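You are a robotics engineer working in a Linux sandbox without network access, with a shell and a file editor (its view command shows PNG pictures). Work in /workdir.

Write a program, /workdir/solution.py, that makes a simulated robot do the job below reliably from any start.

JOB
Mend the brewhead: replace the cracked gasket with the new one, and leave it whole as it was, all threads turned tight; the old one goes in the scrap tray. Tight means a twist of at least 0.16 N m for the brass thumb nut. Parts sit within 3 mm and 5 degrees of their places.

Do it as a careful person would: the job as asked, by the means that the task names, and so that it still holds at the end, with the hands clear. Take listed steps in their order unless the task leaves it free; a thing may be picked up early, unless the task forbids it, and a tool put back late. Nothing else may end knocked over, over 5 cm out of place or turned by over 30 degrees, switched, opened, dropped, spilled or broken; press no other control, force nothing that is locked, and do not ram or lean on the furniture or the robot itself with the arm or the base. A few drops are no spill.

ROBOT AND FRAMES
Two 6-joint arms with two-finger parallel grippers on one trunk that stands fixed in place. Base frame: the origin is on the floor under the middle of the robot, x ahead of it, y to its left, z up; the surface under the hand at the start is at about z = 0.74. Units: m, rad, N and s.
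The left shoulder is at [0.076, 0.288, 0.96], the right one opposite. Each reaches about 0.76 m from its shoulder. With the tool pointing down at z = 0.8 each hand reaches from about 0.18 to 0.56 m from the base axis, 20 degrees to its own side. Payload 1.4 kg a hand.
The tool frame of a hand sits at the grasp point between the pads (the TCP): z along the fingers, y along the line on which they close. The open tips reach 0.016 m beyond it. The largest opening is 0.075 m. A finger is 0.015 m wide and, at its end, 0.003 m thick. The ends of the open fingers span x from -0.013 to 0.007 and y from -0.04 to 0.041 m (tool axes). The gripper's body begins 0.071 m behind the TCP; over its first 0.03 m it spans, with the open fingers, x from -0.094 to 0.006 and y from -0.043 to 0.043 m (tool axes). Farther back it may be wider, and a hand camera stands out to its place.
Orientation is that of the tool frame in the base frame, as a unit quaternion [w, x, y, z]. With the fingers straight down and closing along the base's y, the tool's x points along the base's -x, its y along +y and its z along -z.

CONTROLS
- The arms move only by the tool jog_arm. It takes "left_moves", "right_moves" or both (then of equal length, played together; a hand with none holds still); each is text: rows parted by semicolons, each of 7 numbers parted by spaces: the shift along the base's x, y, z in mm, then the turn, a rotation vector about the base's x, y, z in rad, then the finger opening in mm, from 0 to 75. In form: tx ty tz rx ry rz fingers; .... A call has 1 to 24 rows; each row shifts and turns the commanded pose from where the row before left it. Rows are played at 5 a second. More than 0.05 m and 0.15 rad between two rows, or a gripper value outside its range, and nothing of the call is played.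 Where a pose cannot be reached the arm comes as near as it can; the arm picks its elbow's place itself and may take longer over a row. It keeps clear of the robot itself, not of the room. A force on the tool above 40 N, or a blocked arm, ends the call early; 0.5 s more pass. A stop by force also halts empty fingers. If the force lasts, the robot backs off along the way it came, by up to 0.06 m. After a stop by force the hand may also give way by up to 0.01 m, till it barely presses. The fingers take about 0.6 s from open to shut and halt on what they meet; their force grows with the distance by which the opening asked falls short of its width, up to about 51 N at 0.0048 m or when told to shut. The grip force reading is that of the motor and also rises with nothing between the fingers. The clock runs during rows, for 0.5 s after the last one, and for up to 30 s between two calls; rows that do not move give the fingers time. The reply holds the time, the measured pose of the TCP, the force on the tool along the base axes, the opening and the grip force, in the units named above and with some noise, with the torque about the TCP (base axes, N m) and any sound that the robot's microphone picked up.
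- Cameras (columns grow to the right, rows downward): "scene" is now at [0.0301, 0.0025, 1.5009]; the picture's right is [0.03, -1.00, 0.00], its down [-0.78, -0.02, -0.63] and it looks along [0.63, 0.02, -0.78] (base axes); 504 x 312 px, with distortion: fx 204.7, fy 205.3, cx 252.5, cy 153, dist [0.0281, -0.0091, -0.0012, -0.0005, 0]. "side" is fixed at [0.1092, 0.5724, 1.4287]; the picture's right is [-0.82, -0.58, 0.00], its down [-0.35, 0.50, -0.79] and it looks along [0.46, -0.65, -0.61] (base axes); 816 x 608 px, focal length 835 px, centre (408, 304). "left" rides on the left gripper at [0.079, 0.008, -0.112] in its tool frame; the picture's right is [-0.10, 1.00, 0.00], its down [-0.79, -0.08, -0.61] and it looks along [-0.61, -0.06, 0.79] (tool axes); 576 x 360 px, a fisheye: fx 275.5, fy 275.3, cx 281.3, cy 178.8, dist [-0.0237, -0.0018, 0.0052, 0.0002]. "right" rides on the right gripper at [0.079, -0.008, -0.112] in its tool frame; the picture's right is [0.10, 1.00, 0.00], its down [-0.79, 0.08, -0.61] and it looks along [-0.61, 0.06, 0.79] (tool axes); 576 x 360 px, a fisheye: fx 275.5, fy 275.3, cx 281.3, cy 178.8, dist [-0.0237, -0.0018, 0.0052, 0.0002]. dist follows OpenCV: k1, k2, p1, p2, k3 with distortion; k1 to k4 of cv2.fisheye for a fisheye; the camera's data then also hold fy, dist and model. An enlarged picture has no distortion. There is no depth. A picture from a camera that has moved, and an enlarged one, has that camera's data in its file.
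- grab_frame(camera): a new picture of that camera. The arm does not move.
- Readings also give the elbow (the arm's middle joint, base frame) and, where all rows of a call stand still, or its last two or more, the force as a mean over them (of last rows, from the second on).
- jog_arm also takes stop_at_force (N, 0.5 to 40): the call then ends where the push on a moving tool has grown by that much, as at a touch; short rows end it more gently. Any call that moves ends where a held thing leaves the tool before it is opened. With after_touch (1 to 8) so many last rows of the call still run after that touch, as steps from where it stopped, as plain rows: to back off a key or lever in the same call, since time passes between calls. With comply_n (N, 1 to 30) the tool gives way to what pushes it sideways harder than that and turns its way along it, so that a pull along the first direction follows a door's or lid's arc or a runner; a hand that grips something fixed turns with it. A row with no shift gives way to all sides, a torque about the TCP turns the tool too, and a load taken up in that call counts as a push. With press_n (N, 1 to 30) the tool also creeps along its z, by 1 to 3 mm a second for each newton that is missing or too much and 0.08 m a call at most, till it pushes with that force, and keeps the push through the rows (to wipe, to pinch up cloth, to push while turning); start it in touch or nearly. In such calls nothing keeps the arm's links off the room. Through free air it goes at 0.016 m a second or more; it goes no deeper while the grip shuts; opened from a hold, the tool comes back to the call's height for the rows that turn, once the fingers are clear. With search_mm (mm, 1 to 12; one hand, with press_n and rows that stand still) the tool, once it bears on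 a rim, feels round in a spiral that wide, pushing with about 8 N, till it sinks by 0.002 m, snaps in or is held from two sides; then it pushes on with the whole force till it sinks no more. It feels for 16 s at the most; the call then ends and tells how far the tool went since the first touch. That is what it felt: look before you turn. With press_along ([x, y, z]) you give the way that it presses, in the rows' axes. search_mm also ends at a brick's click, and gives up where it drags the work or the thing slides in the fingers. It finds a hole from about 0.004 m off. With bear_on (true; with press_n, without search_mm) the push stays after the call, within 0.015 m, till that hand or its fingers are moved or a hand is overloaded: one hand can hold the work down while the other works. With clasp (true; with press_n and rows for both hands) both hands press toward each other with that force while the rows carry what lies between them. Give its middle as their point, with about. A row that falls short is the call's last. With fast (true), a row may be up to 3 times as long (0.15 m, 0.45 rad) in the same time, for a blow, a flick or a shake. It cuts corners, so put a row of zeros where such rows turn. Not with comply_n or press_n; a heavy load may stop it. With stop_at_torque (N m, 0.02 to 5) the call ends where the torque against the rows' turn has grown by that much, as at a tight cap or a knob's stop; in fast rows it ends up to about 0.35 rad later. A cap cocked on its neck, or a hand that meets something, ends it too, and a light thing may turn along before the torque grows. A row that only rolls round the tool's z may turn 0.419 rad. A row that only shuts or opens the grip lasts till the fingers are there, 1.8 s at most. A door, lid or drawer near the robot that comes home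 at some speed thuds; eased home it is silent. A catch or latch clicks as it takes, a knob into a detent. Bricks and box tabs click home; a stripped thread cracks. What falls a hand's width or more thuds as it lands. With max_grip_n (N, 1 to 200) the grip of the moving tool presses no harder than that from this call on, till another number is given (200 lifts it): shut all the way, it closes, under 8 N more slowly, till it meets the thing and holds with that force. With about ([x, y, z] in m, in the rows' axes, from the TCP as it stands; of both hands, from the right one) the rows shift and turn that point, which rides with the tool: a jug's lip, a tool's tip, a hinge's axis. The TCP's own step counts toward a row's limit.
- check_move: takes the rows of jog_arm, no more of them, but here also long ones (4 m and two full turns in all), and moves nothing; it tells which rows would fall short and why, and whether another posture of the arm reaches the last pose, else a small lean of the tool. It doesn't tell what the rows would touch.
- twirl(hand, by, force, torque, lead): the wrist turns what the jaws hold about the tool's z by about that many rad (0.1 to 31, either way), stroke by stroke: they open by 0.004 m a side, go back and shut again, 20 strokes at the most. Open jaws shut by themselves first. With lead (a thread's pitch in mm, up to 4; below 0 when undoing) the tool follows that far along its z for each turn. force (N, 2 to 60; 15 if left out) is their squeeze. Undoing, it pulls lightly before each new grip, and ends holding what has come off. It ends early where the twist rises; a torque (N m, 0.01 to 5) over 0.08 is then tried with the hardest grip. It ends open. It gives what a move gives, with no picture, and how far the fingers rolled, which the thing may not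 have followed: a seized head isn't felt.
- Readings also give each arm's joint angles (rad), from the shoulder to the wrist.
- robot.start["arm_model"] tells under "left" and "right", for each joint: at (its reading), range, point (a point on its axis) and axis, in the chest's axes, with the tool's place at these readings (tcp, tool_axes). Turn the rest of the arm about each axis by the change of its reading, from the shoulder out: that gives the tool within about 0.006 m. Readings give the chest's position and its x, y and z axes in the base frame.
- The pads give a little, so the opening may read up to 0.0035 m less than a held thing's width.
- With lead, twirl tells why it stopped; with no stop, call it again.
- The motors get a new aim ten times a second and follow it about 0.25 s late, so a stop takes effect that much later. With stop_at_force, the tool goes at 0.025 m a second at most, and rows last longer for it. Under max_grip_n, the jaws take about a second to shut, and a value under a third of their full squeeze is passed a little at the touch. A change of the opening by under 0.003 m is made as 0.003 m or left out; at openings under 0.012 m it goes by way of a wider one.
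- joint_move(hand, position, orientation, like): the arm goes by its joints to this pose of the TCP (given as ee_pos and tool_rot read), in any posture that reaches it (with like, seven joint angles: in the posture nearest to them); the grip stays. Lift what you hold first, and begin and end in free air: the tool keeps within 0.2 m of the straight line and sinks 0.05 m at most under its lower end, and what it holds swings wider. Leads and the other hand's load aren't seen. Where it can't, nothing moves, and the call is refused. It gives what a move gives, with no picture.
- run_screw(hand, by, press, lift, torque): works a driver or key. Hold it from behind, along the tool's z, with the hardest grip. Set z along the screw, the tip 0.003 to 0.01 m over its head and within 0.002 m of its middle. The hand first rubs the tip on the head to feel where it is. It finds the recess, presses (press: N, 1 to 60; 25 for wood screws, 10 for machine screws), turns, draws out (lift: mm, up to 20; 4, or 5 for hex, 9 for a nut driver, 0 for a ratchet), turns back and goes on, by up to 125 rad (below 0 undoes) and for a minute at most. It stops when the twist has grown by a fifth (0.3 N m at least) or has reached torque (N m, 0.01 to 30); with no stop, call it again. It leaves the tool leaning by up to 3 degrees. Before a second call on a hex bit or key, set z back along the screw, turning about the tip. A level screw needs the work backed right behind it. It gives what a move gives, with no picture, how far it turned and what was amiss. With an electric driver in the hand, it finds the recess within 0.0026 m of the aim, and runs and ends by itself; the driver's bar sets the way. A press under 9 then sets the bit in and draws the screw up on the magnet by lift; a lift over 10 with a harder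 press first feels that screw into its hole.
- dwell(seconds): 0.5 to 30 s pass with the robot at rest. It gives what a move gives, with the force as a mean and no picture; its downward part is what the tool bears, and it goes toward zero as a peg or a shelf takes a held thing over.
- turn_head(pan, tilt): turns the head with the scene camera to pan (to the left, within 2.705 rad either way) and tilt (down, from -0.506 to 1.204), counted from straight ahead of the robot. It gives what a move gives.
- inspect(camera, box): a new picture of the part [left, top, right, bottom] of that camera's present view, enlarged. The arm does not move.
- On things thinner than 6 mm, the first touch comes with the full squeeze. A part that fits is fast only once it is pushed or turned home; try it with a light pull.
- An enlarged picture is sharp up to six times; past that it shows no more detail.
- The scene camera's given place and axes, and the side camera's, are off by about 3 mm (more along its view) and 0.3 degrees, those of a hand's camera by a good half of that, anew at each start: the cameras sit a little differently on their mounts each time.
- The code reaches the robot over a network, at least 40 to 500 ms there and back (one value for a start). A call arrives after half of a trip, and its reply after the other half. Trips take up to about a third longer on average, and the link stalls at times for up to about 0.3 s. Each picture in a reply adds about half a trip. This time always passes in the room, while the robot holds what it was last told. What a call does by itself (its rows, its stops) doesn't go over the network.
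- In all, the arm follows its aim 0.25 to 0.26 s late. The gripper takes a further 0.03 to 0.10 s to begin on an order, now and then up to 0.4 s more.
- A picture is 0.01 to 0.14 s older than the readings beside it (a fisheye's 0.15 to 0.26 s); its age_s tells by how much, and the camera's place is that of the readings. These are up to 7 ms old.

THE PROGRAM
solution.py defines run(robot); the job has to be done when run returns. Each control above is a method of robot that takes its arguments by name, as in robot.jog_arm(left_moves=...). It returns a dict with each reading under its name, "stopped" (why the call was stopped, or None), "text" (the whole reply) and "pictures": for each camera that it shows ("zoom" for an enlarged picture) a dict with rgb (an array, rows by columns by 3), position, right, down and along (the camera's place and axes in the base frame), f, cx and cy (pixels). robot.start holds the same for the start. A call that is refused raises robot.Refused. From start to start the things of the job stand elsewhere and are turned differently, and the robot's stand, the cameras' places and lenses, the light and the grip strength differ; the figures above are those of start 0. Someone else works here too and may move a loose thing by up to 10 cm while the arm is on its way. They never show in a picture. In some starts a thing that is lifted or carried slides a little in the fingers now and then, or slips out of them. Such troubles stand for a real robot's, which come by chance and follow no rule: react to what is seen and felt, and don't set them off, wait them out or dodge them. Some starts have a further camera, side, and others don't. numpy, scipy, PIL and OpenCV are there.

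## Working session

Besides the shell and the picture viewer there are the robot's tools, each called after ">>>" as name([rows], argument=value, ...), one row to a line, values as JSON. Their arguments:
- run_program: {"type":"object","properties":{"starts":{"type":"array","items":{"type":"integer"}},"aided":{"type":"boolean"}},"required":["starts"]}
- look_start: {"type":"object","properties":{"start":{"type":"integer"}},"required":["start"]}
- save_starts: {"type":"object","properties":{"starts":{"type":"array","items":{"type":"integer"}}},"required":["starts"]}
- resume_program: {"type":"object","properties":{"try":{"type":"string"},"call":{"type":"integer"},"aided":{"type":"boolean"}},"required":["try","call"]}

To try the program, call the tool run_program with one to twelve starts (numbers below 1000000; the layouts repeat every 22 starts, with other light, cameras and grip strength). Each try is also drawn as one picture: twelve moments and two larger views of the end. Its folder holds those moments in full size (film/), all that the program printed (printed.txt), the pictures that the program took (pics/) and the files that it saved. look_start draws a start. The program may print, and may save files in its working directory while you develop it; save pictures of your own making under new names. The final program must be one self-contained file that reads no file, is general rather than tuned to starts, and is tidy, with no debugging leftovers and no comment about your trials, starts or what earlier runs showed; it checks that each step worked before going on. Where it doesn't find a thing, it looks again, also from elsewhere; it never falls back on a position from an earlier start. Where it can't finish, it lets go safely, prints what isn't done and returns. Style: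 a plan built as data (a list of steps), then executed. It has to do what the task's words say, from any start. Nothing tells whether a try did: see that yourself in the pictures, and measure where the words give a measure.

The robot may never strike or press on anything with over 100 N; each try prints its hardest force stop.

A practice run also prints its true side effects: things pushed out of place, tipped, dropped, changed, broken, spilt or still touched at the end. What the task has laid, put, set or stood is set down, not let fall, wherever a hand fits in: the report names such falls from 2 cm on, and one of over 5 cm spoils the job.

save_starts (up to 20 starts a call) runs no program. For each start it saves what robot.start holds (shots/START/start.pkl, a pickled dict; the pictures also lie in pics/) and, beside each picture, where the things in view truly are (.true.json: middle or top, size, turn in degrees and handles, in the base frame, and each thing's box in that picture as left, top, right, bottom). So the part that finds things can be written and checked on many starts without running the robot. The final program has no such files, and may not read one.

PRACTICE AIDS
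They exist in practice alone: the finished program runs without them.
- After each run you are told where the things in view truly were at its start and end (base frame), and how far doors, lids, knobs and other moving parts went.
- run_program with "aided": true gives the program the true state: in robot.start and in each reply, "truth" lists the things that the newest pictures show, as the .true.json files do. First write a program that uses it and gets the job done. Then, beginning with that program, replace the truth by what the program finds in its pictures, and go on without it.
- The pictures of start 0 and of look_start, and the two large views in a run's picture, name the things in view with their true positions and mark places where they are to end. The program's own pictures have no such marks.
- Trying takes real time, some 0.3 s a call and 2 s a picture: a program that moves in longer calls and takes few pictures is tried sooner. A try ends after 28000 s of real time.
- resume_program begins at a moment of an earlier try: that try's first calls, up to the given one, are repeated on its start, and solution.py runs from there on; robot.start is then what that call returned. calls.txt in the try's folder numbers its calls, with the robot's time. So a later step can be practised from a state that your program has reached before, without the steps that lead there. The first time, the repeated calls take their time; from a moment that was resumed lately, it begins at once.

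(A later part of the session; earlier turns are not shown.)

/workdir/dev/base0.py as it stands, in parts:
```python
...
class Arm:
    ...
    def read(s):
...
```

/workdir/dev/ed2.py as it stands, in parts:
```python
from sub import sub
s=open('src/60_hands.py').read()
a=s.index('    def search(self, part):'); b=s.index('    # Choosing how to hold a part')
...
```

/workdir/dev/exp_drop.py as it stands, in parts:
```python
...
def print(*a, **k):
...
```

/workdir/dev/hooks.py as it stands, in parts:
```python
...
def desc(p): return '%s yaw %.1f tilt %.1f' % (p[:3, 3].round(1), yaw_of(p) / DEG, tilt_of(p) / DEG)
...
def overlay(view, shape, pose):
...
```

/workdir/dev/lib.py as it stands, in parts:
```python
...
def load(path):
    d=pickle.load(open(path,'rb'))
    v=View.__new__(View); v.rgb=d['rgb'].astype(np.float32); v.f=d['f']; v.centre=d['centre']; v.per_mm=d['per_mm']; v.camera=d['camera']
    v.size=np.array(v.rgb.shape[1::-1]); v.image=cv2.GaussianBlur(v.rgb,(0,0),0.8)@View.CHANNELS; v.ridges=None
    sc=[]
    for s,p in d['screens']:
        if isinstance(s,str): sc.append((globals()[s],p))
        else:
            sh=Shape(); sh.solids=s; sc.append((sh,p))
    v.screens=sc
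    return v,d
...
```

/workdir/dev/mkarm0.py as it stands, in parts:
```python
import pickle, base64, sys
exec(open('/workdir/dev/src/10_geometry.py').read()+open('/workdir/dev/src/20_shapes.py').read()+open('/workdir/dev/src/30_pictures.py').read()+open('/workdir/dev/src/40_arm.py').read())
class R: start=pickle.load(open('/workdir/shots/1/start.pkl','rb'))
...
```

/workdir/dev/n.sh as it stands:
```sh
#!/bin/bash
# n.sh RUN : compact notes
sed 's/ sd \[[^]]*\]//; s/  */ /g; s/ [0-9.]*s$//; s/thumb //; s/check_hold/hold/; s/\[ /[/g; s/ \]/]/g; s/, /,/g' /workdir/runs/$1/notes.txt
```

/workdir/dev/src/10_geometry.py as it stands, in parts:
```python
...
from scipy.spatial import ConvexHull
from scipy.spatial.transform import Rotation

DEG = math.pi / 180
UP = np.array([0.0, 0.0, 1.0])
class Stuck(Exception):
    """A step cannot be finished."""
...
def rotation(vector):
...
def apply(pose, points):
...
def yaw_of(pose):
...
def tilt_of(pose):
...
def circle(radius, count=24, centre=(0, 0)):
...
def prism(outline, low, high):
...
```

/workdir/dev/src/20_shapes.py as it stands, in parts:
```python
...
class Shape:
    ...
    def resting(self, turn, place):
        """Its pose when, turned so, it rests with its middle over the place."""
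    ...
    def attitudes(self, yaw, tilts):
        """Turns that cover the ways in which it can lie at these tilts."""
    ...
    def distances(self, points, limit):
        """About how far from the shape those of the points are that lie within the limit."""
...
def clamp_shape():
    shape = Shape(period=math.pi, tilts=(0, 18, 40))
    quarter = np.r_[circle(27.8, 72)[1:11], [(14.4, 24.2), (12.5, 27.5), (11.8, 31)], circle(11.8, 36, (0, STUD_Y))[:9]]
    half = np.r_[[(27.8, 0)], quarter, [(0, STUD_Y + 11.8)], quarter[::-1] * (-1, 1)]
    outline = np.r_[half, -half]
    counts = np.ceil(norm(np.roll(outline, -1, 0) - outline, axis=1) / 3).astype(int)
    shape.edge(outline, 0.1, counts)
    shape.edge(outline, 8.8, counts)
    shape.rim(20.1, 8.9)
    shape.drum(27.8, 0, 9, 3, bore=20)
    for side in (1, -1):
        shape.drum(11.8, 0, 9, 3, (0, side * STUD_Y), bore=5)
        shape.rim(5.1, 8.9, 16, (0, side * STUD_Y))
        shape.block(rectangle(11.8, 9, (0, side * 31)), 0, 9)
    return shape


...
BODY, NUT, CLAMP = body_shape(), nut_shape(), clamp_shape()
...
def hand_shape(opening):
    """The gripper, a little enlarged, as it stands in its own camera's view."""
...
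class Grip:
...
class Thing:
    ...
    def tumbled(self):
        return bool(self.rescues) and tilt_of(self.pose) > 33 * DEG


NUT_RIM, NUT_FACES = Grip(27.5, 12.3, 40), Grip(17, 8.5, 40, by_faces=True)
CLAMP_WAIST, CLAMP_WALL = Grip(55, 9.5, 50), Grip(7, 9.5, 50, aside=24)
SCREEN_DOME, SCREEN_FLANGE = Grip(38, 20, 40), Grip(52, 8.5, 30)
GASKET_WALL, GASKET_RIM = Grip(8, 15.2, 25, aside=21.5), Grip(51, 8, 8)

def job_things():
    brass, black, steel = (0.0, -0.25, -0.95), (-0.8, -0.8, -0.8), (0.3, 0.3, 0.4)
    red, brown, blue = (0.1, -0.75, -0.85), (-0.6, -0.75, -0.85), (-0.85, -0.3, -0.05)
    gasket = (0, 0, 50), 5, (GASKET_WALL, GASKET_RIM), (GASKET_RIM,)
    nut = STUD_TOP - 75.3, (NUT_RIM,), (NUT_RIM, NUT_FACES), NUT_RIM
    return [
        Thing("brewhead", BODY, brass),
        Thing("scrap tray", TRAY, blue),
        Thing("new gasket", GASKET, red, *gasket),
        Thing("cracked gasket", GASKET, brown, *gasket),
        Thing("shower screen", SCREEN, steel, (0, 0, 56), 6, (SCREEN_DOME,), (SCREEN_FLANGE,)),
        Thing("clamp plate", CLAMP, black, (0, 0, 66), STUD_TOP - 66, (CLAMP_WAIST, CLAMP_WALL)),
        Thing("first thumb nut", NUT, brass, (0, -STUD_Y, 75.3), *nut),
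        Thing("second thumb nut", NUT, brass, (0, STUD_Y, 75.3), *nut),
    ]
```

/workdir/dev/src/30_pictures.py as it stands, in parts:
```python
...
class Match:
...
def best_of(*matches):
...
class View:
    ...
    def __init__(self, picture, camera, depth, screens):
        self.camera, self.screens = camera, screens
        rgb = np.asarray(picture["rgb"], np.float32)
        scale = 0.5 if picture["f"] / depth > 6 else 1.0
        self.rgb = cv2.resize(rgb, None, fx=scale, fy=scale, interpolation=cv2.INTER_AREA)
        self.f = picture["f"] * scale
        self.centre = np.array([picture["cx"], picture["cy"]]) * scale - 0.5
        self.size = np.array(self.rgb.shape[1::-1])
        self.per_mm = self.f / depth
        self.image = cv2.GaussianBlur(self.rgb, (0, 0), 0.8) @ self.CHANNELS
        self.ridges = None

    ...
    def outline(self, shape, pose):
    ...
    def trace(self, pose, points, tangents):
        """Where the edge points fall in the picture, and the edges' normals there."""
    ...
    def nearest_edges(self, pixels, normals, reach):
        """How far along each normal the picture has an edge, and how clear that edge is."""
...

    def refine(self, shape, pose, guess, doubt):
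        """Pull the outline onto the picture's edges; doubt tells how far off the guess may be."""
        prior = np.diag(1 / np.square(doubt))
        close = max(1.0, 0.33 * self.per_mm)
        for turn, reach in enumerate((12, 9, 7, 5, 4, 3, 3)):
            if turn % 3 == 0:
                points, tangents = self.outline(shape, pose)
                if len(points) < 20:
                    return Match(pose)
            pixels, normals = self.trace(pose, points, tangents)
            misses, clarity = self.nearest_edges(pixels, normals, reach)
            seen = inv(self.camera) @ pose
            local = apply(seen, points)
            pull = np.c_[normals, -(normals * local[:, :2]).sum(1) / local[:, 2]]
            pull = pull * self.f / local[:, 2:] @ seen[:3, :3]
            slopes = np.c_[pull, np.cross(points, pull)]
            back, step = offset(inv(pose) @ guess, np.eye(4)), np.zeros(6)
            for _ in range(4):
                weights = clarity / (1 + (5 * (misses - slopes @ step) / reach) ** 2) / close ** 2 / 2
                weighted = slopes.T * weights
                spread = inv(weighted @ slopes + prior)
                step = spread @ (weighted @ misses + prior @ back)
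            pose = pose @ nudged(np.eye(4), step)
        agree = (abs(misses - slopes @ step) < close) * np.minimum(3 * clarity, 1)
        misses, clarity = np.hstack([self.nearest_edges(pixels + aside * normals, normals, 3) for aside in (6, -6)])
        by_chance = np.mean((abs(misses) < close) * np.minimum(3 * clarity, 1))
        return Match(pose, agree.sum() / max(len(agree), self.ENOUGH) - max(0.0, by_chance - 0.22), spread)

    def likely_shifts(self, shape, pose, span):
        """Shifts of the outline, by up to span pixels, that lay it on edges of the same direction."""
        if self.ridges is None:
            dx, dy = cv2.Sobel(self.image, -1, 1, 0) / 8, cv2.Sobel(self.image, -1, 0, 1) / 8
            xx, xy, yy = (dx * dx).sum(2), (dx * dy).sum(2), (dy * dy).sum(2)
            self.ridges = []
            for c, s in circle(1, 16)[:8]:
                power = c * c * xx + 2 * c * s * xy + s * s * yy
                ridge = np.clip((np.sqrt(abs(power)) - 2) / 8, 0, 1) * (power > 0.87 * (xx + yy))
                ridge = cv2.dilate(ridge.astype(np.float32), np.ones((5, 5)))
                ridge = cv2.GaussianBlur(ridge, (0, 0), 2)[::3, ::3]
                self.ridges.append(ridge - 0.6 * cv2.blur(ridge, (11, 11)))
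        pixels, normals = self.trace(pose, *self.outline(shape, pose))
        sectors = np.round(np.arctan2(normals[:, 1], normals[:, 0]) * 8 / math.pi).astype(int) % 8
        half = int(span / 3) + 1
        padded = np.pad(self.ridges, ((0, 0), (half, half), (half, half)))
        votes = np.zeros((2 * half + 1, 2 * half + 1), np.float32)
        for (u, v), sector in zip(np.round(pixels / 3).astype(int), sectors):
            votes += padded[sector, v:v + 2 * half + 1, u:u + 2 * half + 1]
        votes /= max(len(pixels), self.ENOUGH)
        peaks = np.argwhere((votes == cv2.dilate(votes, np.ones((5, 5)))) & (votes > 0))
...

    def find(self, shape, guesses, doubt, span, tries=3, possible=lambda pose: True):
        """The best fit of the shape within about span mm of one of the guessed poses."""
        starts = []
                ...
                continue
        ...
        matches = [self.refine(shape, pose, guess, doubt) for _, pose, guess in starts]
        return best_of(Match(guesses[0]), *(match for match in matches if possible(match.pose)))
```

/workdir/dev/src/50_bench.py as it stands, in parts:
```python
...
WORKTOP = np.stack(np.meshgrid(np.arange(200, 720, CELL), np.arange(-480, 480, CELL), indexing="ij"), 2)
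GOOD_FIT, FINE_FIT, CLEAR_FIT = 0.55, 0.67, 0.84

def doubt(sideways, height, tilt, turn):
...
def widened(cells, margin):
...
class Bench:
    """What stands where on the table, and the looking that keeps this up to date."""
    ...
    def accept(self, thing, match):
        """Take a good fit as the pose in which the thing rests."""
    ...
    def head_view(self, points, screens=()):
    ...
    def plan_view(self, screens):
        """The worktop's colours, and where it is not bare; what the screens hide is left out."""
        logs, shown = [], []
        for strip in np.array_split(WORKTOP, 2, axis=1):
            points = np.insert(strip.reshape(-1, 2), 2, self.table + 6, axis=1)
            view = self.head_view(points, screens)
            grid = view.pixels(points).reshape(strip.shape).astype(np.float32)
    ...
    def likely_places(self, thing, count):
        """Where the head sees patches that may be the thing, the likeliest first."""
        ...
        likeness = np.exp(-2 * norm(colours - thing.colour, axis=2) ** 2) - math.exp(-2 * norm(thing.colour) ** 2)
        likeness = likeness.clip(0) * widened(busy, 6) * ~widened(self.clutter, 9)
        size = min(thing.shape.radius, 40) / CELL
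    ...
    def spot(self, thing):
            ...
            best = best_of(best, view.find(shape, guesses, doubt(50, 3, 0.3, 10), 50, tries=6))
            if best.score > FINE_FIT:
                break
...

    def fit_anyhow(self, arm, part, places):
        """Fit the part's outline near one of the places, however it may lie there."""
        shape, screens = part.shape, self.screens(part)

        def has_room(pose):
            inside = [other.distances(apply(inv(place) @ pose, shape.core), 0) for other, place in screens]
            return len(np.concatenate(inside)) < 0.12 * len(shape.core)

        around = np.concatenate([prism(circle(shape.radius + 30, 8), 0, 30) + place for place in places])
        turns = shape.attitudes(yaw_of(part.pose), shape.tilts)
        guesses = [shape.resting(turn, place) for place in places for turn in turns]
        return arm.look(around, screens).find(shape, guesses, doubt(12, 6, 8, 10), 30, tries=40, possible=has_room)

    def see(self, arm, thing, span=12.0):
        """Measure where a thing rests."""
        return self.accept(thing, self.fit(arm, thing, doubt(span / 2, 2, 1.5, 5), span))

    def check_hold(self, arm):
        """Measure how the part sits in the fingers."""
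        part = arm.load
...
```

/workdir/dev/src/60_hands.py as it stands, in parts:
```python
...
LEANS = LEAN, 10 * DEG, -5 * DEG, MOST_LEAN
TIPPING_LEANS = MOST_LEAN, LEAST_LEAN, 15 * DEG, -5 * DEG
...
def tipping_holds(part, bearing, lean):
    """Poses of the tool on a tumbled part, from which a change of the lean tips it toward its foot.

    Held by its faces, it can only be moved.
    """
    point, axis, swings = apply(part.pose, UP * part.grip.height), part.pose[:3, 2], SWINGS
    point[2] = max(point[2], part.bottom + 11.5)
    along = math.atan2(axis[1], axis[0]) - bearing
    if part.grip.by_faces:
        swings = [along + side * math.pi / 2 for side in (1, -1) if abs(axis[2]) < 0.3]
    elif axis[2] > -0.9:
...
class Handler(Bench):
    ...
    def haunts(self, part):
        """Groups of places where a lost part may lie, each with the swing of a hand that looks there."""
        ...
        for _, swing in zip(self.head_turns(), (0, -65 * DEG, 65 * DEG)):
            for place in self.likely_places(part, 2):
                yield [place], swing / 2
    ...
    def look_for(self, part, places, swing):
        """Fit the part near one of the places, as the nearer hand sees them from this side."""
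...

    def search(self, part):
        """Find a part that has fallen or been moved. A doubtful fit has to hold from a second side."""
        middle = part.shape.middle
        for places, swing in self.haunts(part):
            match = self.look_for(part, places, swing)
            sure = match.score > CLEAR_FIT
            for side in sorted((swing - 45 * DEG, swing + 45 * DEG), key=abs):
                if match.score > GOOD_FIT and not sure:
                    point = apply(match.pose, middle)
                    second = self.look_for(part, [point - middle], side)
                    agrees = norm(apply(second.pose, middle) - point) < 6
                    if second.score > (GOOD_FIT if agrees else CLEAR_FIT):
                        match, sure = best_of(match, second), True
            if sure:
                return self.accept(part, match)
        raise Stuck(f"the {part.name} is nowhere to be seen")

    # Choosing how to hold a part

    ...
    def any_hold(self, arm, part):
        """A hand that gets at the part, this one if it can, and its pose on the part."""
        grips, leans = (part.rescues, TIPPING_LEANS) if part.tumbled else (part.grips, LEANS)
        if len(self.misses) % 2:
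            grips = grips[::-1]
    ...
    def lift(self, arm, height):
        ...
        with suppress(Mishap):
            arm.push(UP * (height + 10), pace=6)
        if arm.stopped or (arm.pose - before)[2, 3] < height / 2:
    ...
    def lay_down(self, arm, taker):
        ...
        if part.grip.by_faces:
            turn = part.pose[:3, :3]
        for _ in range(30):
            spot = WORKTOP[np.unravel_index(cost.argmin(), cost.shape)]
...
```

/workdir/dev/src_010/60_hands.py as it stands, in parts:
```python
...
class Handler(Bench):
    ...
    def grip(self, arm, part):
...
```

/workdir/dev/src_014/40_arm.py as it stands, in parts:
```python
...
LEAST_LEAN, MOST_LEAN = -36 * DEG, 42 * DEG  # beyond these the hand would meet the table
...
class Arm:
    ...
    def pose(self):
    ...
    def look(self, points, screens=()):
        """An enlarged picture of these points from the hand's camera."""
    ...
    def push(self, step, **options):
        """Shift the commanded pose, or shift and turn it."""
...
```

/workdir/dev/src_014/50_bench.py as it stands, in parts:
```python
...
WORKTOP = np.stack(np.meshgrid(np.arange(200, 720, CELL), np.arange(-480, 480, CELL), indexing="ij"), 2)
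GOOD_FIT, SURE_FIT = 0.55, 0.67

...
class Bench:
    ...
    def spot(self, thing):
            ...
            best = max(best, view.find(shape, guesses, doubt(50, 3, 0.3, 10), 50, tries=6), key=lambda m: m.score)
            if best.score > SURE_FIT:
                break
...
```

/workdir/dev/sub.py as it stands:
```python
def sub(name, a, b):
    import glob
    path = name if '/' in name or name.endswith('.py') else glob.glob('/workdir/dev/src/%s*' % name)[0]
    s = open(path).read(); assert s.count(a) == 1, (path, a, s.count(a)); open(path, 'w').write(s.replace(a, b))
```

>>> run_program(starts=[22,25,27,28,32,45], aided=true)

```text
start 22: the program ran to its end; ended at 1229 s after 771 calls; force stops 0; side effects: head worn was dropped, not set down; picture: runs/015_start22/film.png
truly, at the start (base frame, m): new gasket middle [0.496, -0.061, 0.746], turned -95.0 degrees; shower screen middle [0.55, 0.13, 0.807], turned -90.0 degrees; black clamp plate middle [0.55, 0.13, 0.81], turned -90.0 degrees; brass thumb nut middle [0.55, 0.176, 0.824], turned -90.0 degrees; brass thumb nut middle [0.55, 0.084, 0.824], turned -90.0 degrees; cracked gasket middle [0.55, 0.13, 0.796], turned -90.0 degrees; scrap tray top [0.55, -0.19, 0.744], turned -90.0 degrees; scrap tray middle [0.55, -0.19, 0.752], turned -90.0 degrees; leaflet middle [0.715, 0.12, 0.873], turned -91.0 degrees
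truly, at the end (base frame, m): new gasket middle [0.496, -0.061, 0.746], turned -95.0 degrees; shower screen middle [0.518, 0.341, 0.751], turned 180.0 degrees; black clamp plate middle [0.385, 0.309, 0.744], turned -90.0 degrees; brass thumb nut middle [0.455, 0.137, 0.748], turned 140.0 degrees; brass thumb nut middle [0.396, 0.13, 0.748], turned -13.0 degrees; cracked gasket middle [0.448, 0.171, 0.752], turned 108.0 degrees; scrap tray top [0.55, -0.19, 0.744], turned -90.0 degrees; scrap tray middle [0.55, -0.19, 0.752], turned -90.0 degrees

start 25: the program ran to its end; ended at 1358 s after 789 calls; force stops 0; side effects: none; picture: runs/015_start25/film.png
truly, at the start (base frame, m): new gasket middle [0.457, -0.047, 0.746], turned -113.0 degrees; shower screen middle [0.55, 0.13, 0.807], turned -90.0 degrees; black clamp plate middle [0.55, 0.13, 0.81], turned -90.0 degrees; brass thumb nut middle [0.55, 0.176, 0.824], turned -90.0 degrees; brass thumb nut middle [0.55, 0.084, 0.824], turned -90.0 degrees; cracked gasket middle [0.55, 0.13, 0.796], turned -90.0 degrees; scrap tray top [0.55, -0.19, 0.744], turned -90.0 degrees; scrap tray middle [0.55, -0.19, 0.752], turned -90.0 degrees
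truly, at the end (base frame, m):

start 27: the program ran to its end; ended at 1298 s after 667 calls; force stops 0; side effects: head nut1 on the floor; picture: runs/015_start27/film.png
truly, at the start (base frame, m): new gasket middle [0.484, -0.087, 0.746], turned -85.0 degrees; shower screen middle [0.55, 0.13, 0.807], turned -90.0 degrees; black clamp plate middle [0.55, 0.13, 0.81], turned -90.0 degrees; brass thumb nut middle [0.55, 0.176, 0.824], turned -90.0 degrees; brass thumb nut middle [0.55, 0.084, 0.824], turned -90.0 degrees; cracked gasket middle [0.55, 0.13, 0.796], turned -90.0 degrees; scrap tray top [0.55, -0.19, 0.744], turned -90.0 degrees; scrap tray middle [0.55, -0.19, 0.752], turned -90.0 degrees
truly, at the end (base frame, m):

start 28: the program ran to its end; ended at 1006 s after 604 calls; force stops 0; side effects: none; picture: runs/015_start28/film.png
truly, at the start (base frame, m): new gasket middle [0.502, -0.051, 0.746], turned -111.0 degrees; shower screen middle [0.55, 0.13, 0.807], turned -90.0 degrees; black clamp plate middle [0.55, 0.13, 0.81], turned -90.0 degrees; brass thumb nut middle [0.55, 0.176, 0.824], turned -90.0 degrees; brass thumb nut middle [0.55, 0.084, 0.824], turned -90.0 degrees; cracked gasket middle [0.55, 0.13, 0.796], turned -90.0 degrees; scrap tray top [0.55, -0.19, 0.744], turned -90.0 degrees; scrap tray middle [0.55, -0.19, 0.752], turned -90.0 degrees
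truly, at the end (base frame, m):

start 32: the program ran to its end; ended at 1660 s after 967 calls; force stops 0; side effects: none; picture: runs/015_start32/film.png
truly, at the start (base frame, m): new gasket middle [0.501, -0.032, 0.746], turned -66.0 degrees; shower screen middle [0.55, 0.13, 0.807], turned -90.0 degrees; black clamp plate middle [0.55, 0.13, 0.81], turned -90.0 degrees; brass thumb nut middle [0.55, 0.176, 0.824], turned -90.0 degrees; brass thumb nut middle [0.55, 0.084, 0.824], turned -90.0 degrees; cracked gasket middle [0.55, 0.13, 0.796], turned -90.0 degrees; scrap tray top [0.55, -0.19, 0.744], turned -90.0 degrees; scrap tray middle [0.55, -0.19, 0.752], turned -90.0 degrees
truly, at the end (base frame, m):

start 45: the program ran to its end; ended at 1725 s after 923 calls; force stops 0; side effects: none; picture: runs/015_start45/film.png
truly, at the start (base frame, m): new gasket middle [0.498, -0.03, 0.746], turned -80.0 degrees; shower screen middle [0.55, 0.13, 0.807], turned -90.0 degrees; black clamp plate middle [0.55, 0.13, 0.81], turned -90.0 degrees; brass thumb nut middle [0.55, 0.176, 0.824], turned -90.0 degrees; brass thumb nut middle [0.55, 0.084, 0.824], turned -90.0 degrees; cracked gasket middle [0.55, 0.13, 0.796], turned -90.0 degrees; scrap tray top [0.55, -0.19, 0.744], turned -90.0 degrees; scrap tray middle [0.55, -0.19, 0.752], turned -90.0 degrees
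truly, at the end (base frame, m):
```

```bash
cd /workdir/dev; python3 drops.py 015
```

```text
== 015_start22 
 DROP nut over 139:.41.96 [287,-32,748] t0/0 e2; 
 DROP nut 176:.51.91 [431,82,748] t180/0 e5; OK 
 DROP nut over 314:.49.93 [0,0,0] t?/0 e882; OK 
 DROP clamp over 385:.51.89 [425,33,744] t180/0 e1; 
 DROP clamp 431:.56.35.47.86 [425,107,755] t18/18 e0; OK 
 DROP screen over 488:.89 [0,0,0] t?/0 e986; 
 DROP screen 528:.51.72.74 [454,186,751] t180/180 e1; 541 M(fingers met something above shower) 585:.77.73 [0,0,0] t?/180 e941; 741 .24.66.46.44.24.46.48.08.60.30.42.56.38.40.35.68.33.29.55 FAIL(the shower screen is n) 
 DROP gasket over 770:.89 [448,171,752] t165/46 e172; 770  FAIL(no hand can get at the)
== 015_start25 
 DROP nut over 137:.48.88 [485,86,748] t180/0 e5; 167 M(first nut has not come) 193 M(first nut has not come) 206 M(fingers met something above first) 
 DROP nut 284:.51.83.83 [466,30,748] t180/0 e5; 308 M(first nut has not come) OK 
 DROP nut over 448:.49.94 [0,0,0] t?/0 e844; OK 
 DROP clamp over 618 .81.39.69.25.07.80.37.65.61.19.27.76.33.36.33.19.33.41 FAIL(the clamp plate is now) 619 .81.39.69.25.07.80.37.65.61.19.27.76.33.36.33.19.33.41 FAIL(no hand can get at the) 634:.83.62 [0,0,0] t?/4 e975; 634 M(cracked gasket was not where) 648:.80.68 [0,0,0] t?/4 e976; 648 M(cracked gasket was not where) 667:.79.40.81 [0,0,0] t?/4 e976; 667 M(cracked gasket was not where) 676:.84 [0,0,0] t?/4 e976; 676 M(cracked gasket was not where) 690:.81.65 [0,0,0] t?/4 e977; 690 M(cracked gasket was not where) 702 M(fingers met something above cracked) 770:.46.32.49.90 [0,0,0] t?/0 e976; 779:.84 [0,0,0] t?/0 e975; 779 M(cracked gasket was not where) 788:.91 [0,0,0] t?/0 e976; 788 M(cracked gasket was not where) 788  FAIL(8 tries have failed'))
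== 015_start27 
 DROP nut over 162:.47.11.00.43.97 [550,176,824] t0/49 e123; 162  FAIL(no hand can get at the) 
 DROP nut over 266:.52.00 [462,211,748] t0/0 e1; OK 
 DROP clamp over 352:.65.36.53.94 [464,117,744] t0/0 e1; 
 DROP clamp 426:.69.35.50.91 [438,107,744] t180/0 e2; OK 
 DROP screen over 490:.64.68 [0,0,0] t?/16 e993; 
 DROP screen 523:.55.95 [0,0,0] t?/0 e980; OK 
 DROP gasket over 587:.91 [0,0,0] t?/0 e976; 
 DROP gasket 636:.77.32.50.06.88 [0,0,0] t?/14 e906; OK
== 015_start28 
 DROP nut over 151:.46.00.00.45.86 [0,0,0] t?/50 e978; 151  FAIL(no hand can get at the) 
 DROP nut over 254:.53.97 [0,0,0] t?/0 e999; OK 
 DROP clamp over 320:.78.70 [0,0,0] t?/0 e989; 
 DROP clamp 368:.78.52.59.90 [0,0,0] t?/0 e860; OK 
 DROP screen over 436:.78.93 [0,0,0] t?/0 e986; 
 DROP screen 462:.87 [0,0,0] t?/9 e985; OK 
 DROP gasket over 527:.79.77 [0,0,0] t?/6 e976; 
 DROP gasket 571:.68.33.44.91 [0,0,0] t?/0 e887; OK
== 015_start32 
 DROP nut over 143:.72.50.77.94 [471,50,748] t0/0 e1; 
 DROP nut 179:.19.90 [0,0,0] t?/0 e869; 207 M(first nut has not come) 233 M(first nut has not come) 258 M(first nut has not come) OK 
 DROP nut over 406:.43.84.87 [491,258,748] t180/0 e5; OK 
 DROP clamp over 489:.80.36.67.89 [0,0,0] t?/0 e875; 505 M(fingers have missed clamp plate) 539:.82.60.76.82.76 [0,0,0] t?/0 e883; 539 M(clamp plate was not where) 
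 DROP clamp 617:.76.42.69.90 [0,0,0] t?/0 e866; OK 
 DROP screen over 681:.84.83 [0,0,0] t?/0 e985; 
 DROP screen 722:.54.71.66 [0,0,0] t?/180 e857; 767:.68.65 [0,0,0] t?/180 e891; 816:.30.95 [0,0,0] t?/0 e869; OK 
 DROP gasket over 879:.71.66 [0,0,0] t?/7 e973; 
 DROP gasket 932:.72.36.48.82.80 [0,0,0] t?/0 e890; OK
== 015_start45 
 DROP nut over 135:.53.78.90 [253,277,748] t180/0 e3; 
 DROP nut 246:.58.53.65.00.12.47.00 [518,75,756] t180/51 e103; 246  FAIL(no hand can get at the) 
 DROP nut over 367:.46.00.15.51.79.70 [0,0,0] t?/178 e918; 406:.91 [0,0,0] t?/89 e858; 444:.97 [0,0,0] t?/0 e858; OK 
 DROP clamp over 525:.76.35.48.88 [0,0,0] t?/0 e883; 
 DROP clamp 606:.76.36.45.49.76.33.47.57.31.92 [0,0,0] t?/42 e1012; 606  FAIL(no hand can get at the) 
 DROP screen over 633:.85 [0,0,0] t?/0 e986; 
 DROP screen 673:.47.68.77 [0,0,0] t?/180 e874; 725:.71.70 [0,0,0] t?/180 e861; 776:.35.89 [0,0,0] t?/5 e870; OK 
 DROP gasket over 837:.92 [0,0,0] t?/0 e976; 
 DROP gasket 888:.65.33.71.27.93 [0,0,0] t?/0 e879; OK
```

```bash
cd /workdir/dev; ./n.sh 015_start22 | awk -F'[][ ]' '$2>=600 && $2<=741' | grep 'likely\|hold' | cut -c1-150; ./n.sh 015_start25 | awk -F'[][ ]' '$2>=500 && $2<=618' | grep 'likely\|CLAMP' | cut -c1-70 | head -12;  ./n.sh 015_start28 | awk -F'[][ ]' '$2>=120 && $2<=151' | grep 'likely' | cut -c1-100; ls ../runs/015_start22/map* ../runs/015_start25/map* | xargs -n1 basename | tr '\n' ' '
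```

```text
[603 1006s] hold w 50.6 shower screen [516.9 293.2 784.] y-0 t102.3 | 
[613 1015s] hold w 50.6 shower screen [520.3 290.4 763.4] y1 t100.4 | 
[628 1038s] likely_places shower screen [(632,162),(365,246)]
[667 1090s] likely_places shower screen [(497,441),(623,198)]
[711 1139s] likely_places shower screen [(338,303),(473,336)]
[500 820s] find f0500_123_CLAMP score 0.76 moved [0.2 -0.6 0.1 -0.4 -0
[510 832s] find f0510_125_CLAMP score 0.81 moved [4.2 95.9 73.5 13.7 4
[515 850s] find f0515_127_CLAMP score 0.39 moved [12.9 27.3 44.9 50.2 
[519 859s] find f0519_128_CLAMP score 0.69 moved [3. -6.2 17.7 31.8 40
[524 867s] likely_places clamp plate [(461,129),(578,477)]
[529 874s] find f0529_130_CLAMP score 0.25 moved [-6.3 -11.6 32.7 52.5
[533 884s] find f0533_131_CLAMP score 0.07 moved [1.9 -22.4 46.8 -1.3 
[538 893s] find f0538_133_CLAMP score 0.80 moved [4.7 89. 74.2 10.1 42
[543 912s] find f0543_135_CLAMP score 0.37 moved [21.3 20.4 33.2 49.9 
[547 921s] find f0547_136_CLAMP score 0.65 moved [0.6 -0.9 19.1 31.8 4
[552 928s] find f0552_138_CLAMP score 0.61 moved [136.2 60.4 41.6 40.4
[565 958s] likely_places clamp plate [(560,477),(461,129)]
[133 283s] likely_places first nut [(590,477),(395,438)]
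map0006.png map0014.png map0020.png map0023.png map0134.png map0171.png map0309.png map0380.png map0426.png map0518.png map0628.png map0667.png map0711.png map0006.png map0011.png map0016.png map0019.png map0132.png map0275.png map0443.png map0524.png map0565.png map0597.png map0755.png 
```

```bash
cd /workdir/runs; python3 ../dev/mont.py 4 300 015_start25/f0510_125*.jpg 015_start25/f0515_127*.jpg 015_start25/f0519_128*.jpg 015_start27/f0*_CLAMP.jpg 2>&1 >/dev/null; a=$(ls 015_start27/f03[34]*_CLAMP.jpg | head -1); python3 ../dev/mont.py 4 280 015_start25/f0510_125*.jpg 015_start25/f0515_127*.jpg 015_start25/f0519_128*.jpg $a 015_start22/map0628.png 015_start28/map0133.png $(ls 015_start28/film/* | sed -n 5p) 2>&1 | tail -1; ls 015_start28/map* 015_start28/film | head -20 | tr '\n' ' '
```

```text
015_start28/map0006.png 015_start28/map0014.png 015_start28/map0019.png 015_start28/map0022.png 015_start28/map0133.png 015_start28/map0250.png 015_start28/map0363.png 015_start28/map0566.png  015_start28/film: 00_0s.png 01_31s.png 02_68s.png 03_112s.png 04_169s.png 05_247s.png 06_378s.png 07_527s.png 08_651s.png 09_756s.png 
```

View /workdir/pics/m.png

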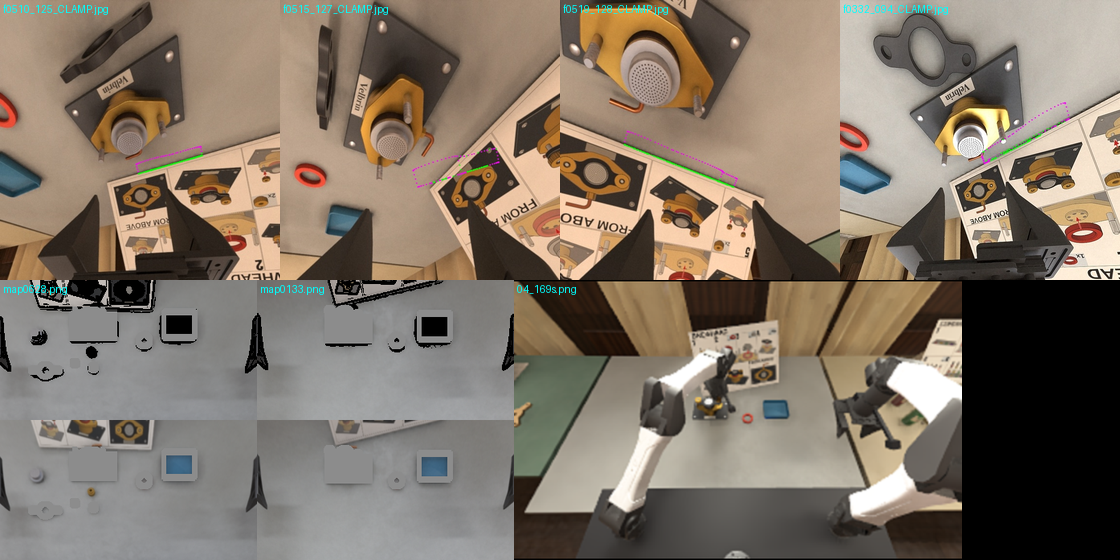

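```bash
cd /workdir/dev; cat > ed5.py <<'E'
from sub import sub
sub('30','tries=3, possible=lambda pose: True):','tries=3, penalty=lambda pose: 0.0):')
sub('30','''        return best_of(Match(guesses[0]), *(match for match in matches if possible(match.pose)))
''','''        for match in matches:
            match.score -= penalty(match.pose)
        return best_of(*matches)
''')
s=open('src/50_bench.py').read()
a=s.index('    def fit_anyhow('); b=s.index('    def see(')
sub('50',s[a:b],'''    def fit_anyhow(self, arm, part, places):
        """Fit the part's outline near one of the places, however it may lie there."""
        shape, screens = part.shape, self.screens(part)

        def misfit(pose):
            """Grows as the part would float, or sink into the table or into another thing."""
            gap, sunk = apply(pose, shape.corners)[:, 2].min() - self.table, 0
            for other, place in screens:
                gap = other.distances(apply(inv(place) @ pose, shape.corners), 20).min(initial=gap)
                gap = shape.distances(apply(inv(pose) @ place, other.corners), 20).min(initial=gap)
                sunk += len(other.distances(apply(inv(place) @ pose, shape.core), 0))
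            return 0.06 * max(0.0, abs(gap) - 2) + sunk / len(shape.core)

        around = np.concatenate([prism(circle(shape.radius + 30, 8), 0, 30) + place for place in places])
        turns = shape.attitudes(yaw_of(part.pose), shape.tilts)
        guesses = [shape.resting(turn, place) for place in places for turn in turns]
        return arm.look(around, screens).find(shape, guesses, doubt(12, 6, 8, 10), 30, tries=40, penalty=misfit)

''')
sub('50','GOOD_FIT, FINE_FIT, CLEAR_FIT = 0.55, 0.67, 0.84','GOOD_FIT, SURE_FIT = 0.55, 0.67')
sub('50','best.score > FINE_FIT','best.score > SURE_FIT')
s=open('src/60_hands.py').read()
a=s.index('    def search('); b=s.index('    # Choosing how')
sub('60',s[a:b],'''    def search(self, part):
        """Find a part that has fallen or been moved. The fit has to hold from two sides."""
        middle = part.shape.middle
        for places, swing in self.haunts(part):
            match = self.look_for(part, places, swing)
            for side in sorted((swing - 40 * DEG, swing + 40 * DEG), key=abs):
                if match.score > GOOD_FIT:
                    point = apply(match.pose, middle)
                    second = self.look_for(part, [point - middle], side)
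                    match = best_of(match, second)
                    if second.score > GOOD_FIT and norm(apply(second.pose, middle) - point) < 6:
                        return self.accept(part, match)
        raise Stuck(f"the {part.name} is nowhere to be seen")

''')
sub('60','''            turn = part.pose[:3, :3]
''','''            turn = rotation(np.cross(part.pose[:3, 2], UP) * 35 * DEG) @ part.pose[:3, :3]
''')
sub('60','''    """Poses of the tool on a tumbled part, from which a change of the lean tips it toward its foot.

    Held by its faces, it can only be moved.
    """
''','''    """Poses of the tool on a tumbled part, from which the hand can tip it toward its foot."""
''')
sub('60','max(point[2], part.bottom + 11.5)','max(point[2] + part.grip.aside, part.bottom + 11.5)')
sub('60','if abs(axis[2]) < 0.3]','if abs(axis[2]) < 0.45]')
sub('60','''        grips, leans = (part.rescues, TIPPING_LEANS) if part.tumbled else (part.grips, LEANS)
''','''        grips, leans = (part.rescues, TIPPING_LEANS) if part.tumbled else (part.grips, LEANS + (LEAST_LEAN,))
''')
sub('20','tilts=(0, 18, 40))','tilts=(0, 18, 40, 85))')
sub('20','''bool(self.rescues) and tilt_of(self.pose) > 33 * DEG''','''tilt_of(self.pose) > (63 if self.shape is CLAMP else 33) * DEG''')
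sub('20','''CLAMP_WAIST, CLAMP_WALL = Grip(55, 9.5, 50), Grip(7, 9.5, 50, aside=24)
''','''CLAMP_WAIST, CLAMP_WALL = Grip(55, 9.5, 50), Grip(7, 9.5, 50, aside=24)
CLAMP_FACES = Grip(9, 4.5, 50, aside=22, by_faces=True)
''')
sub('20','(CLAMP_WAIST, CLAMP_WALL)),','(CLAMP_WAIST, CLAMP_WALL), (CLAMP_FACES,)),')
sub('60','arm.push(UP * (height + 10), pace=6)','arm.push(UP * (height + 10 + max(arm.pressure, 0)), pace=6)')
sub('50','''        logs, shown = [], []
''','''        logs, shown, hands = [], [], [(hand_shape(arm.width), arm.pose) for arm in self.arms]
''')
sub('50','view = self.head_view(points, screens)','view = self.head_view(points, screens + hands)')
sub('50','likeness = likeness.clip(0) * widened(busy, 6)','likeness = (likeness.clip(0) + 0.2 * self.clutter.any()) * widened(busy, 6)')
sub('60','self.likely_places(part, 2)','self.likely_places(part, 3)')
E
python3 ed5.py; ./n.sh 015_start45 | awk -F'[][ ]' '$2>=560 && $2<=606' | grep 'likely\|FOUND' | cut -c1-150; cd ../runs;  python3 ../dev/mont.py 4 280 $(ls 015_start45/f05[56]*_CLAMP.jpg | tail -2) 015_start45/f0606_*CLAMP.jpg  015_start28/f0151_*NUT.jpg | tail -1
```

```text
[567 1135s] likely_places clamp plate [(380,132)]
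[606 1236s] search FOUND clamp plate [649.6 79.3 772.4] y-0 t41.9 | 
```

View /workdir/pics/m.png

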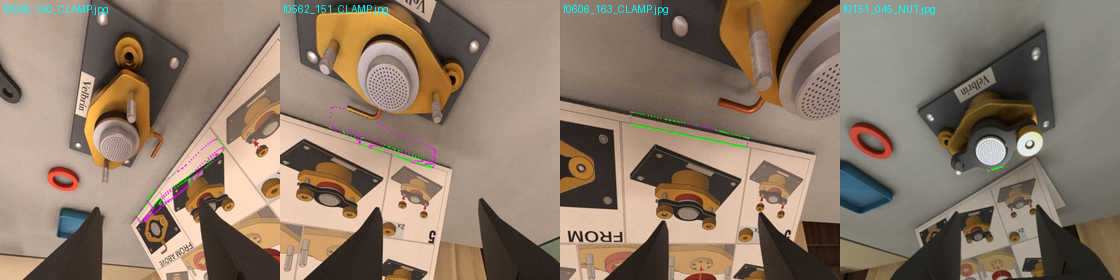

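```bash
cd /workdir/dev; cat > ed6.py <<'E'
from sub import sub
s=open('src/30_pictures.py').read()
a=s.index('        agree = (abs(misses'); b=s.index('    def likely_shifts')
sub('30',s[a:b],'''        return Match(pose, self.score(*self.trace(pose, points, tangents)), spread)

''')
sub('30','''    def refine(self''','''    def score(self, pixels, normals):
        """The share of an outline that lies on edges, less what a busy background would give by chance."""
        edges = [self.nearest_edges(pixels + aside * normals, normals, 3) for aside in (0, 6, -6)]
        hits, *beside = [(abs(misses) < self.close) * np.minimum(3 * clarity, 1) for misses, clarity in edges]
        weights = 1 / (cdist(pixels, pixels) < 0.5 * self.per_mm).sum(1)
        return hits @ weights / max(weights.sum(), self.ENOUGH) - max(0.0, np.mean(beside) - 0.22)

    def refine(self''')
sub('30','''        close = max(1.0, 0.33 * self.per_mm)
''','')
sub('30','/ close ** 2 / 2','/ self.close ** 2 / 2')
sub('30','''        self.per_mm = self.f / depth
''','''        self.per_mm = self.f / depth
        self.close = max(1.0, 0.33 * self.per_mm)  # pixels by which a true edge may be off
''')
sub('10','''from scipy.spatial.transform''','''from scipy.spatial.distance import cdist
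from scipy.spatial.transform''')
E
python3 ed6.py
cat > any3.py <<'E'
exec(open('/workdir/dev/lib.py').read())
import collections
R=collections.defaultdict(list)
for f in sorted(glob.glob('/workdir/runs/013_start*/f*.pkl')):
    v,d=load(f)
    if d['score']<.55: continue
    shape=globals()[d['shape']]; pose=d['pose']; px,nr=v.trace(pose,*v.outline(shape,pose))
    R[d['shape'],bool(v.camera[2,3]>1300)].append((d['score'],v.score(px,nr)))
for k,r in R.items(): print(k,len(r),*[np.percentile(x,[0,1,5,50]).round(2) for x in np.array(r).T])
E
sed -i "s/v.camera=d\['camera'\]/v.camera=d['camera']; v.close=max(1,.33*v.per_mm)/" lib.py; python3 any3.py
cat > any6.py <<'E'
exec(open('/workdir/dev/lib.py').read())
class A:
    def look(s,*a): return s.v
def refit(f):
    v,d=load(f); shape=globals()[d['shape']]; b=Bench.__new__(Bench); st=pickle.load(open(os.path.dirname(f)+'/state02.pkl','rb')); b.table=st['job']['table']; b.screens=lambda p: v.screens[1:]
    a=A(); a.v=v; fnd=v.find; v.find=lambda sh,g,*x,**k: fnd(sh,[shape.resting(t,p) for p in places for t in shape.attitudes(0,shape.tilts)],*x,**k)
    places=np.unique([np.r_[apply(g,shape.middle)[:2],apply(g,shape.corners)[:,2].min()].round(1) for g in d['guesses']],axis=0)
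    m=b.fit_anyhow(a,Thing('x',shape,(),pose=np.eye(4)),places); return v,shape,m,d
if __name__=='__main__':
  for arg in sys.argv[1:]:
    r,lo,hi=arg.split(':'); print(r,end=' ')
    for f in sorted(glob.glob('/workdir/runs/%s/f*.pkl'%r)):
        n=int(os.path.basename(f)[1:5])
        if int(lo)<=n<=int(hi) and pickle.load(open(f,'rb'))['tries']>=20:
            v,shape,m,d=refit(f); cv2.imwrite(f[:-4]+'_re.jpg',overlay(v,shape,m.pose)[...,::-1])
            print('%d %.2f>%.2f %s t%.0f;'%(n,d['score'],m.score,apply(m.pose,shape.middle).round().astype(int).tolist() if m.score>.45 else '',tilt_of(m.pose)/DEG),end=' ')
    print()
E
python3 any6.py 015_start45:200:246 015_start45:550:575 015_start28:120:151 > /tmp/a.txt & python3 any6.py 015_start25:130:137 015_start25:280:284 015_start25:505:529 015_start32:400:406 015_start32:505:539; wait; cat /tmp/a.txt
```

```text
('BODY', True) 6 [0.68 0.68 0.68 0.71] [0.65 0.65 0.65 0.69]
('GASKET', True) 6 [0.96 0.96 0.96 0.98] [0.96 0.96 0.96 0.97]
('TRAY', True) 6 [0.72 0.72 0.72 0.82] [0.72 0.72 0.72 0.82]
('BODY', False) 346 [0.59 0.71 0.75 0.87] [0.59 0.71 0.76 0.87]
('NUT', False) 597 [0.67 0.74 0.81 0.89] [0.68 0.77 0.82 0.9 ]
('CLAMP', False) 71 [0.75 0.76 0.77 0.82] [0.75 0.76 0.77 0.82]
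('SCREEN', False) 115 [0.67 0.68 0.78 0.9 ] [0.66 0.68 0.76 0.87]
('GASKET', False) 242 [0.73 0.76 0.81 0.93] [0.73 0.76 0.81 0.93]
('TRAY', False) 6 [0.79 0.79 0.8  0.88] [0.76 0.76 0.77 0.87]
015_start25 137 0.88>0.79 [480, 88, 746] t179; 
015_start25 280 0.83>0.65 [461, 31, 744] t179; 284 0.83>0.71 [460, 31, 744] t179; 
015_start25 510 0.81>0.38  t87; 515 0.39>-0.05  t84; 519 0.69>-5.72  t42; 529 0.25>0.71 [464, 135, 765] t90; 
015_start32 401 0.84>0.78 [483, 252, 749] t179; 406 0.87>0.69 [483, 251, 749] t179; 
015_start32 515 0.82>0.54 [452, 122, 770] t40; 520 0.60>0.23  t37; 525 0.76>0.18  t42; 535 0.82>0.27  t17; 539 0.76>0.76 [463, 55, 747] t1; 
015_start45 210 0.58>0.46 [537, 132, 832] t171; 215 0.53>0.47 [541, 139, 833] t158; 220 0.65>0.46 [538, 126, 830] t44; 230 0.00>0.00  t0; 235 0.12>0.00  t0; 241 0.47>0.48 [540, 128, 827] t38; 246 1.00>0.75 [517, 71, 754] t178; 
015_start45 553 0.76>0.23  t40; 558 0.36>0.29  t85; 562 0.45>-0.17  t8; 572 0.49>0.30  t12; 
015_start28 128 0.46>0.44  t172; 137 0.00>0.00  t0; 141 0.00>0.00  t0; 146 0.45>0.51 [531, 145, 834] t29; 151 0.86>0.31  t161; 
```

```bash
cd /workdir/dev; ./n.sh 015_start32 | awk -F'[][ ]' '$2>=489 && $2<=506' | grep -v BODY | cut -c1-130; cd ../runs; python3 ../dev/mont.py 4 280 015_start45/f0572_*CLAMP_re.jpg 015_start32/f0489_*CLAMP.jpg 015_start32/f0539_*CLAMP_re.jpg 015_start22/f0770_*GASKET.jpg | tail -1
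```

```text
[489 936s] find f0489_120_CLAMP score 0.89 moved [0.2 0.3 0.1 -0.1 -0.2 99.8]
[489 936s] search FOUND clamp plate [448.5 101.7 744.6] y10 t0.0 | 
[490 936s] best_hold left clamp plate 55 25 -48
[493 944s] find f0493_122_CLAMP score 0.75 moved [0.1 -0.3 -0.3 -0.1 -0.1 -0.1]
[493 944s] see True clamp plate [448.6 101.4 744.3] y10 t0.0 | 
[496 949s] trim [0. 0.2 -2.1 -0.2 0. 0.2]
[503 956s] sink True [-0.4 0.3 -0. -0.3 -0.2 0.2] pressure 0.0 F 0.4 idle 0.4 trail [-2.6 -4. -3.3 -0.4 -0.2 0.3]
[505 960s] MISHAP the fingers have missed the clamp plate
```

View /workdir/pics/m.png

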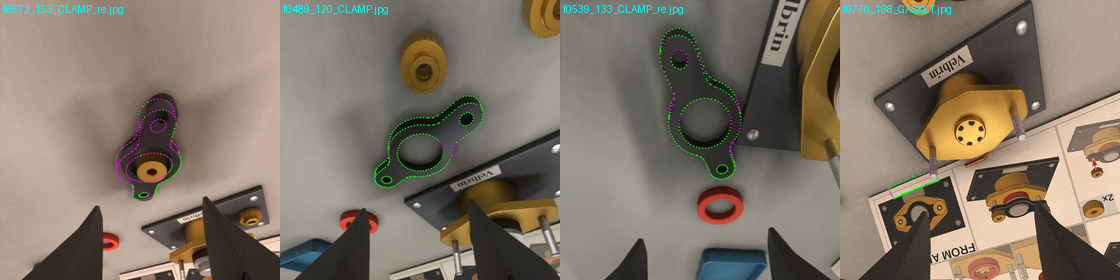

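```bash
cd /workdir/dev; python3 calls.py 015_start32 503-507 | cut -c1-230; python3 - <<'E'
exec(open('/workdir/dev/any6.py').read().split("if __name__")[0])
f=glob.glob('/workdir/runs/015_start45/f0572_*CLAMP.pkl')[0]
v,d=load(f); print(desc(d['pose']),d['score'])
for o,p in v.screens[1:]:
    if o is NUT: print(desc(p))
v.screens=v.screens[:2]
m=v.find(CLAMP,[CLAMP.resting(t,(380,132,740)) for t in CLAMP.attitudes(0,(0,18))],d['doubt'],30,40); print(desc(m.pose),m.score)
E
```

```text
503 l 1 cmd [-0.1  0.  -0.8] rz 0.0 got [-0.6  0.4 -0.7] F [0.8, 0.2, 0.4] T -0.01 w 74.8 
504 l 2 cmd [0. 0. 0.] rz 0.0 got [-0.9 -1.  -0.7] F [-2.4, -0.1, 1.8] T -0.1 w 24.0 
505 l 2 cmd [0. 0. 0.] rz 0.0 got [0.9 0.1 0.1] F [-0.3, 0.6, 0.7] T -0.01 w 72.8 
506 l 13 cmd [ 0.   0.  99.2] rz 0.0 got [-2.8  1.6 91.3] F [-1.3, -0.2, -1.3] T 0.01 w 72.8 
[401.5 138.7 796.3] yaw 64.3 tilt 34.6 0.48563156
[608.3 104.  749.9] yaw 0.9 tilt 51.3
[395.6 128.4 741.3] yaw 0.1 tilt 0.0
[393.5 129.4 743.9] yaw 47.3 tilt 8.2 0.4762061033185444
```

```bash
cd /workdir/dev; python3 build.py
```

```text
1668 lines
```

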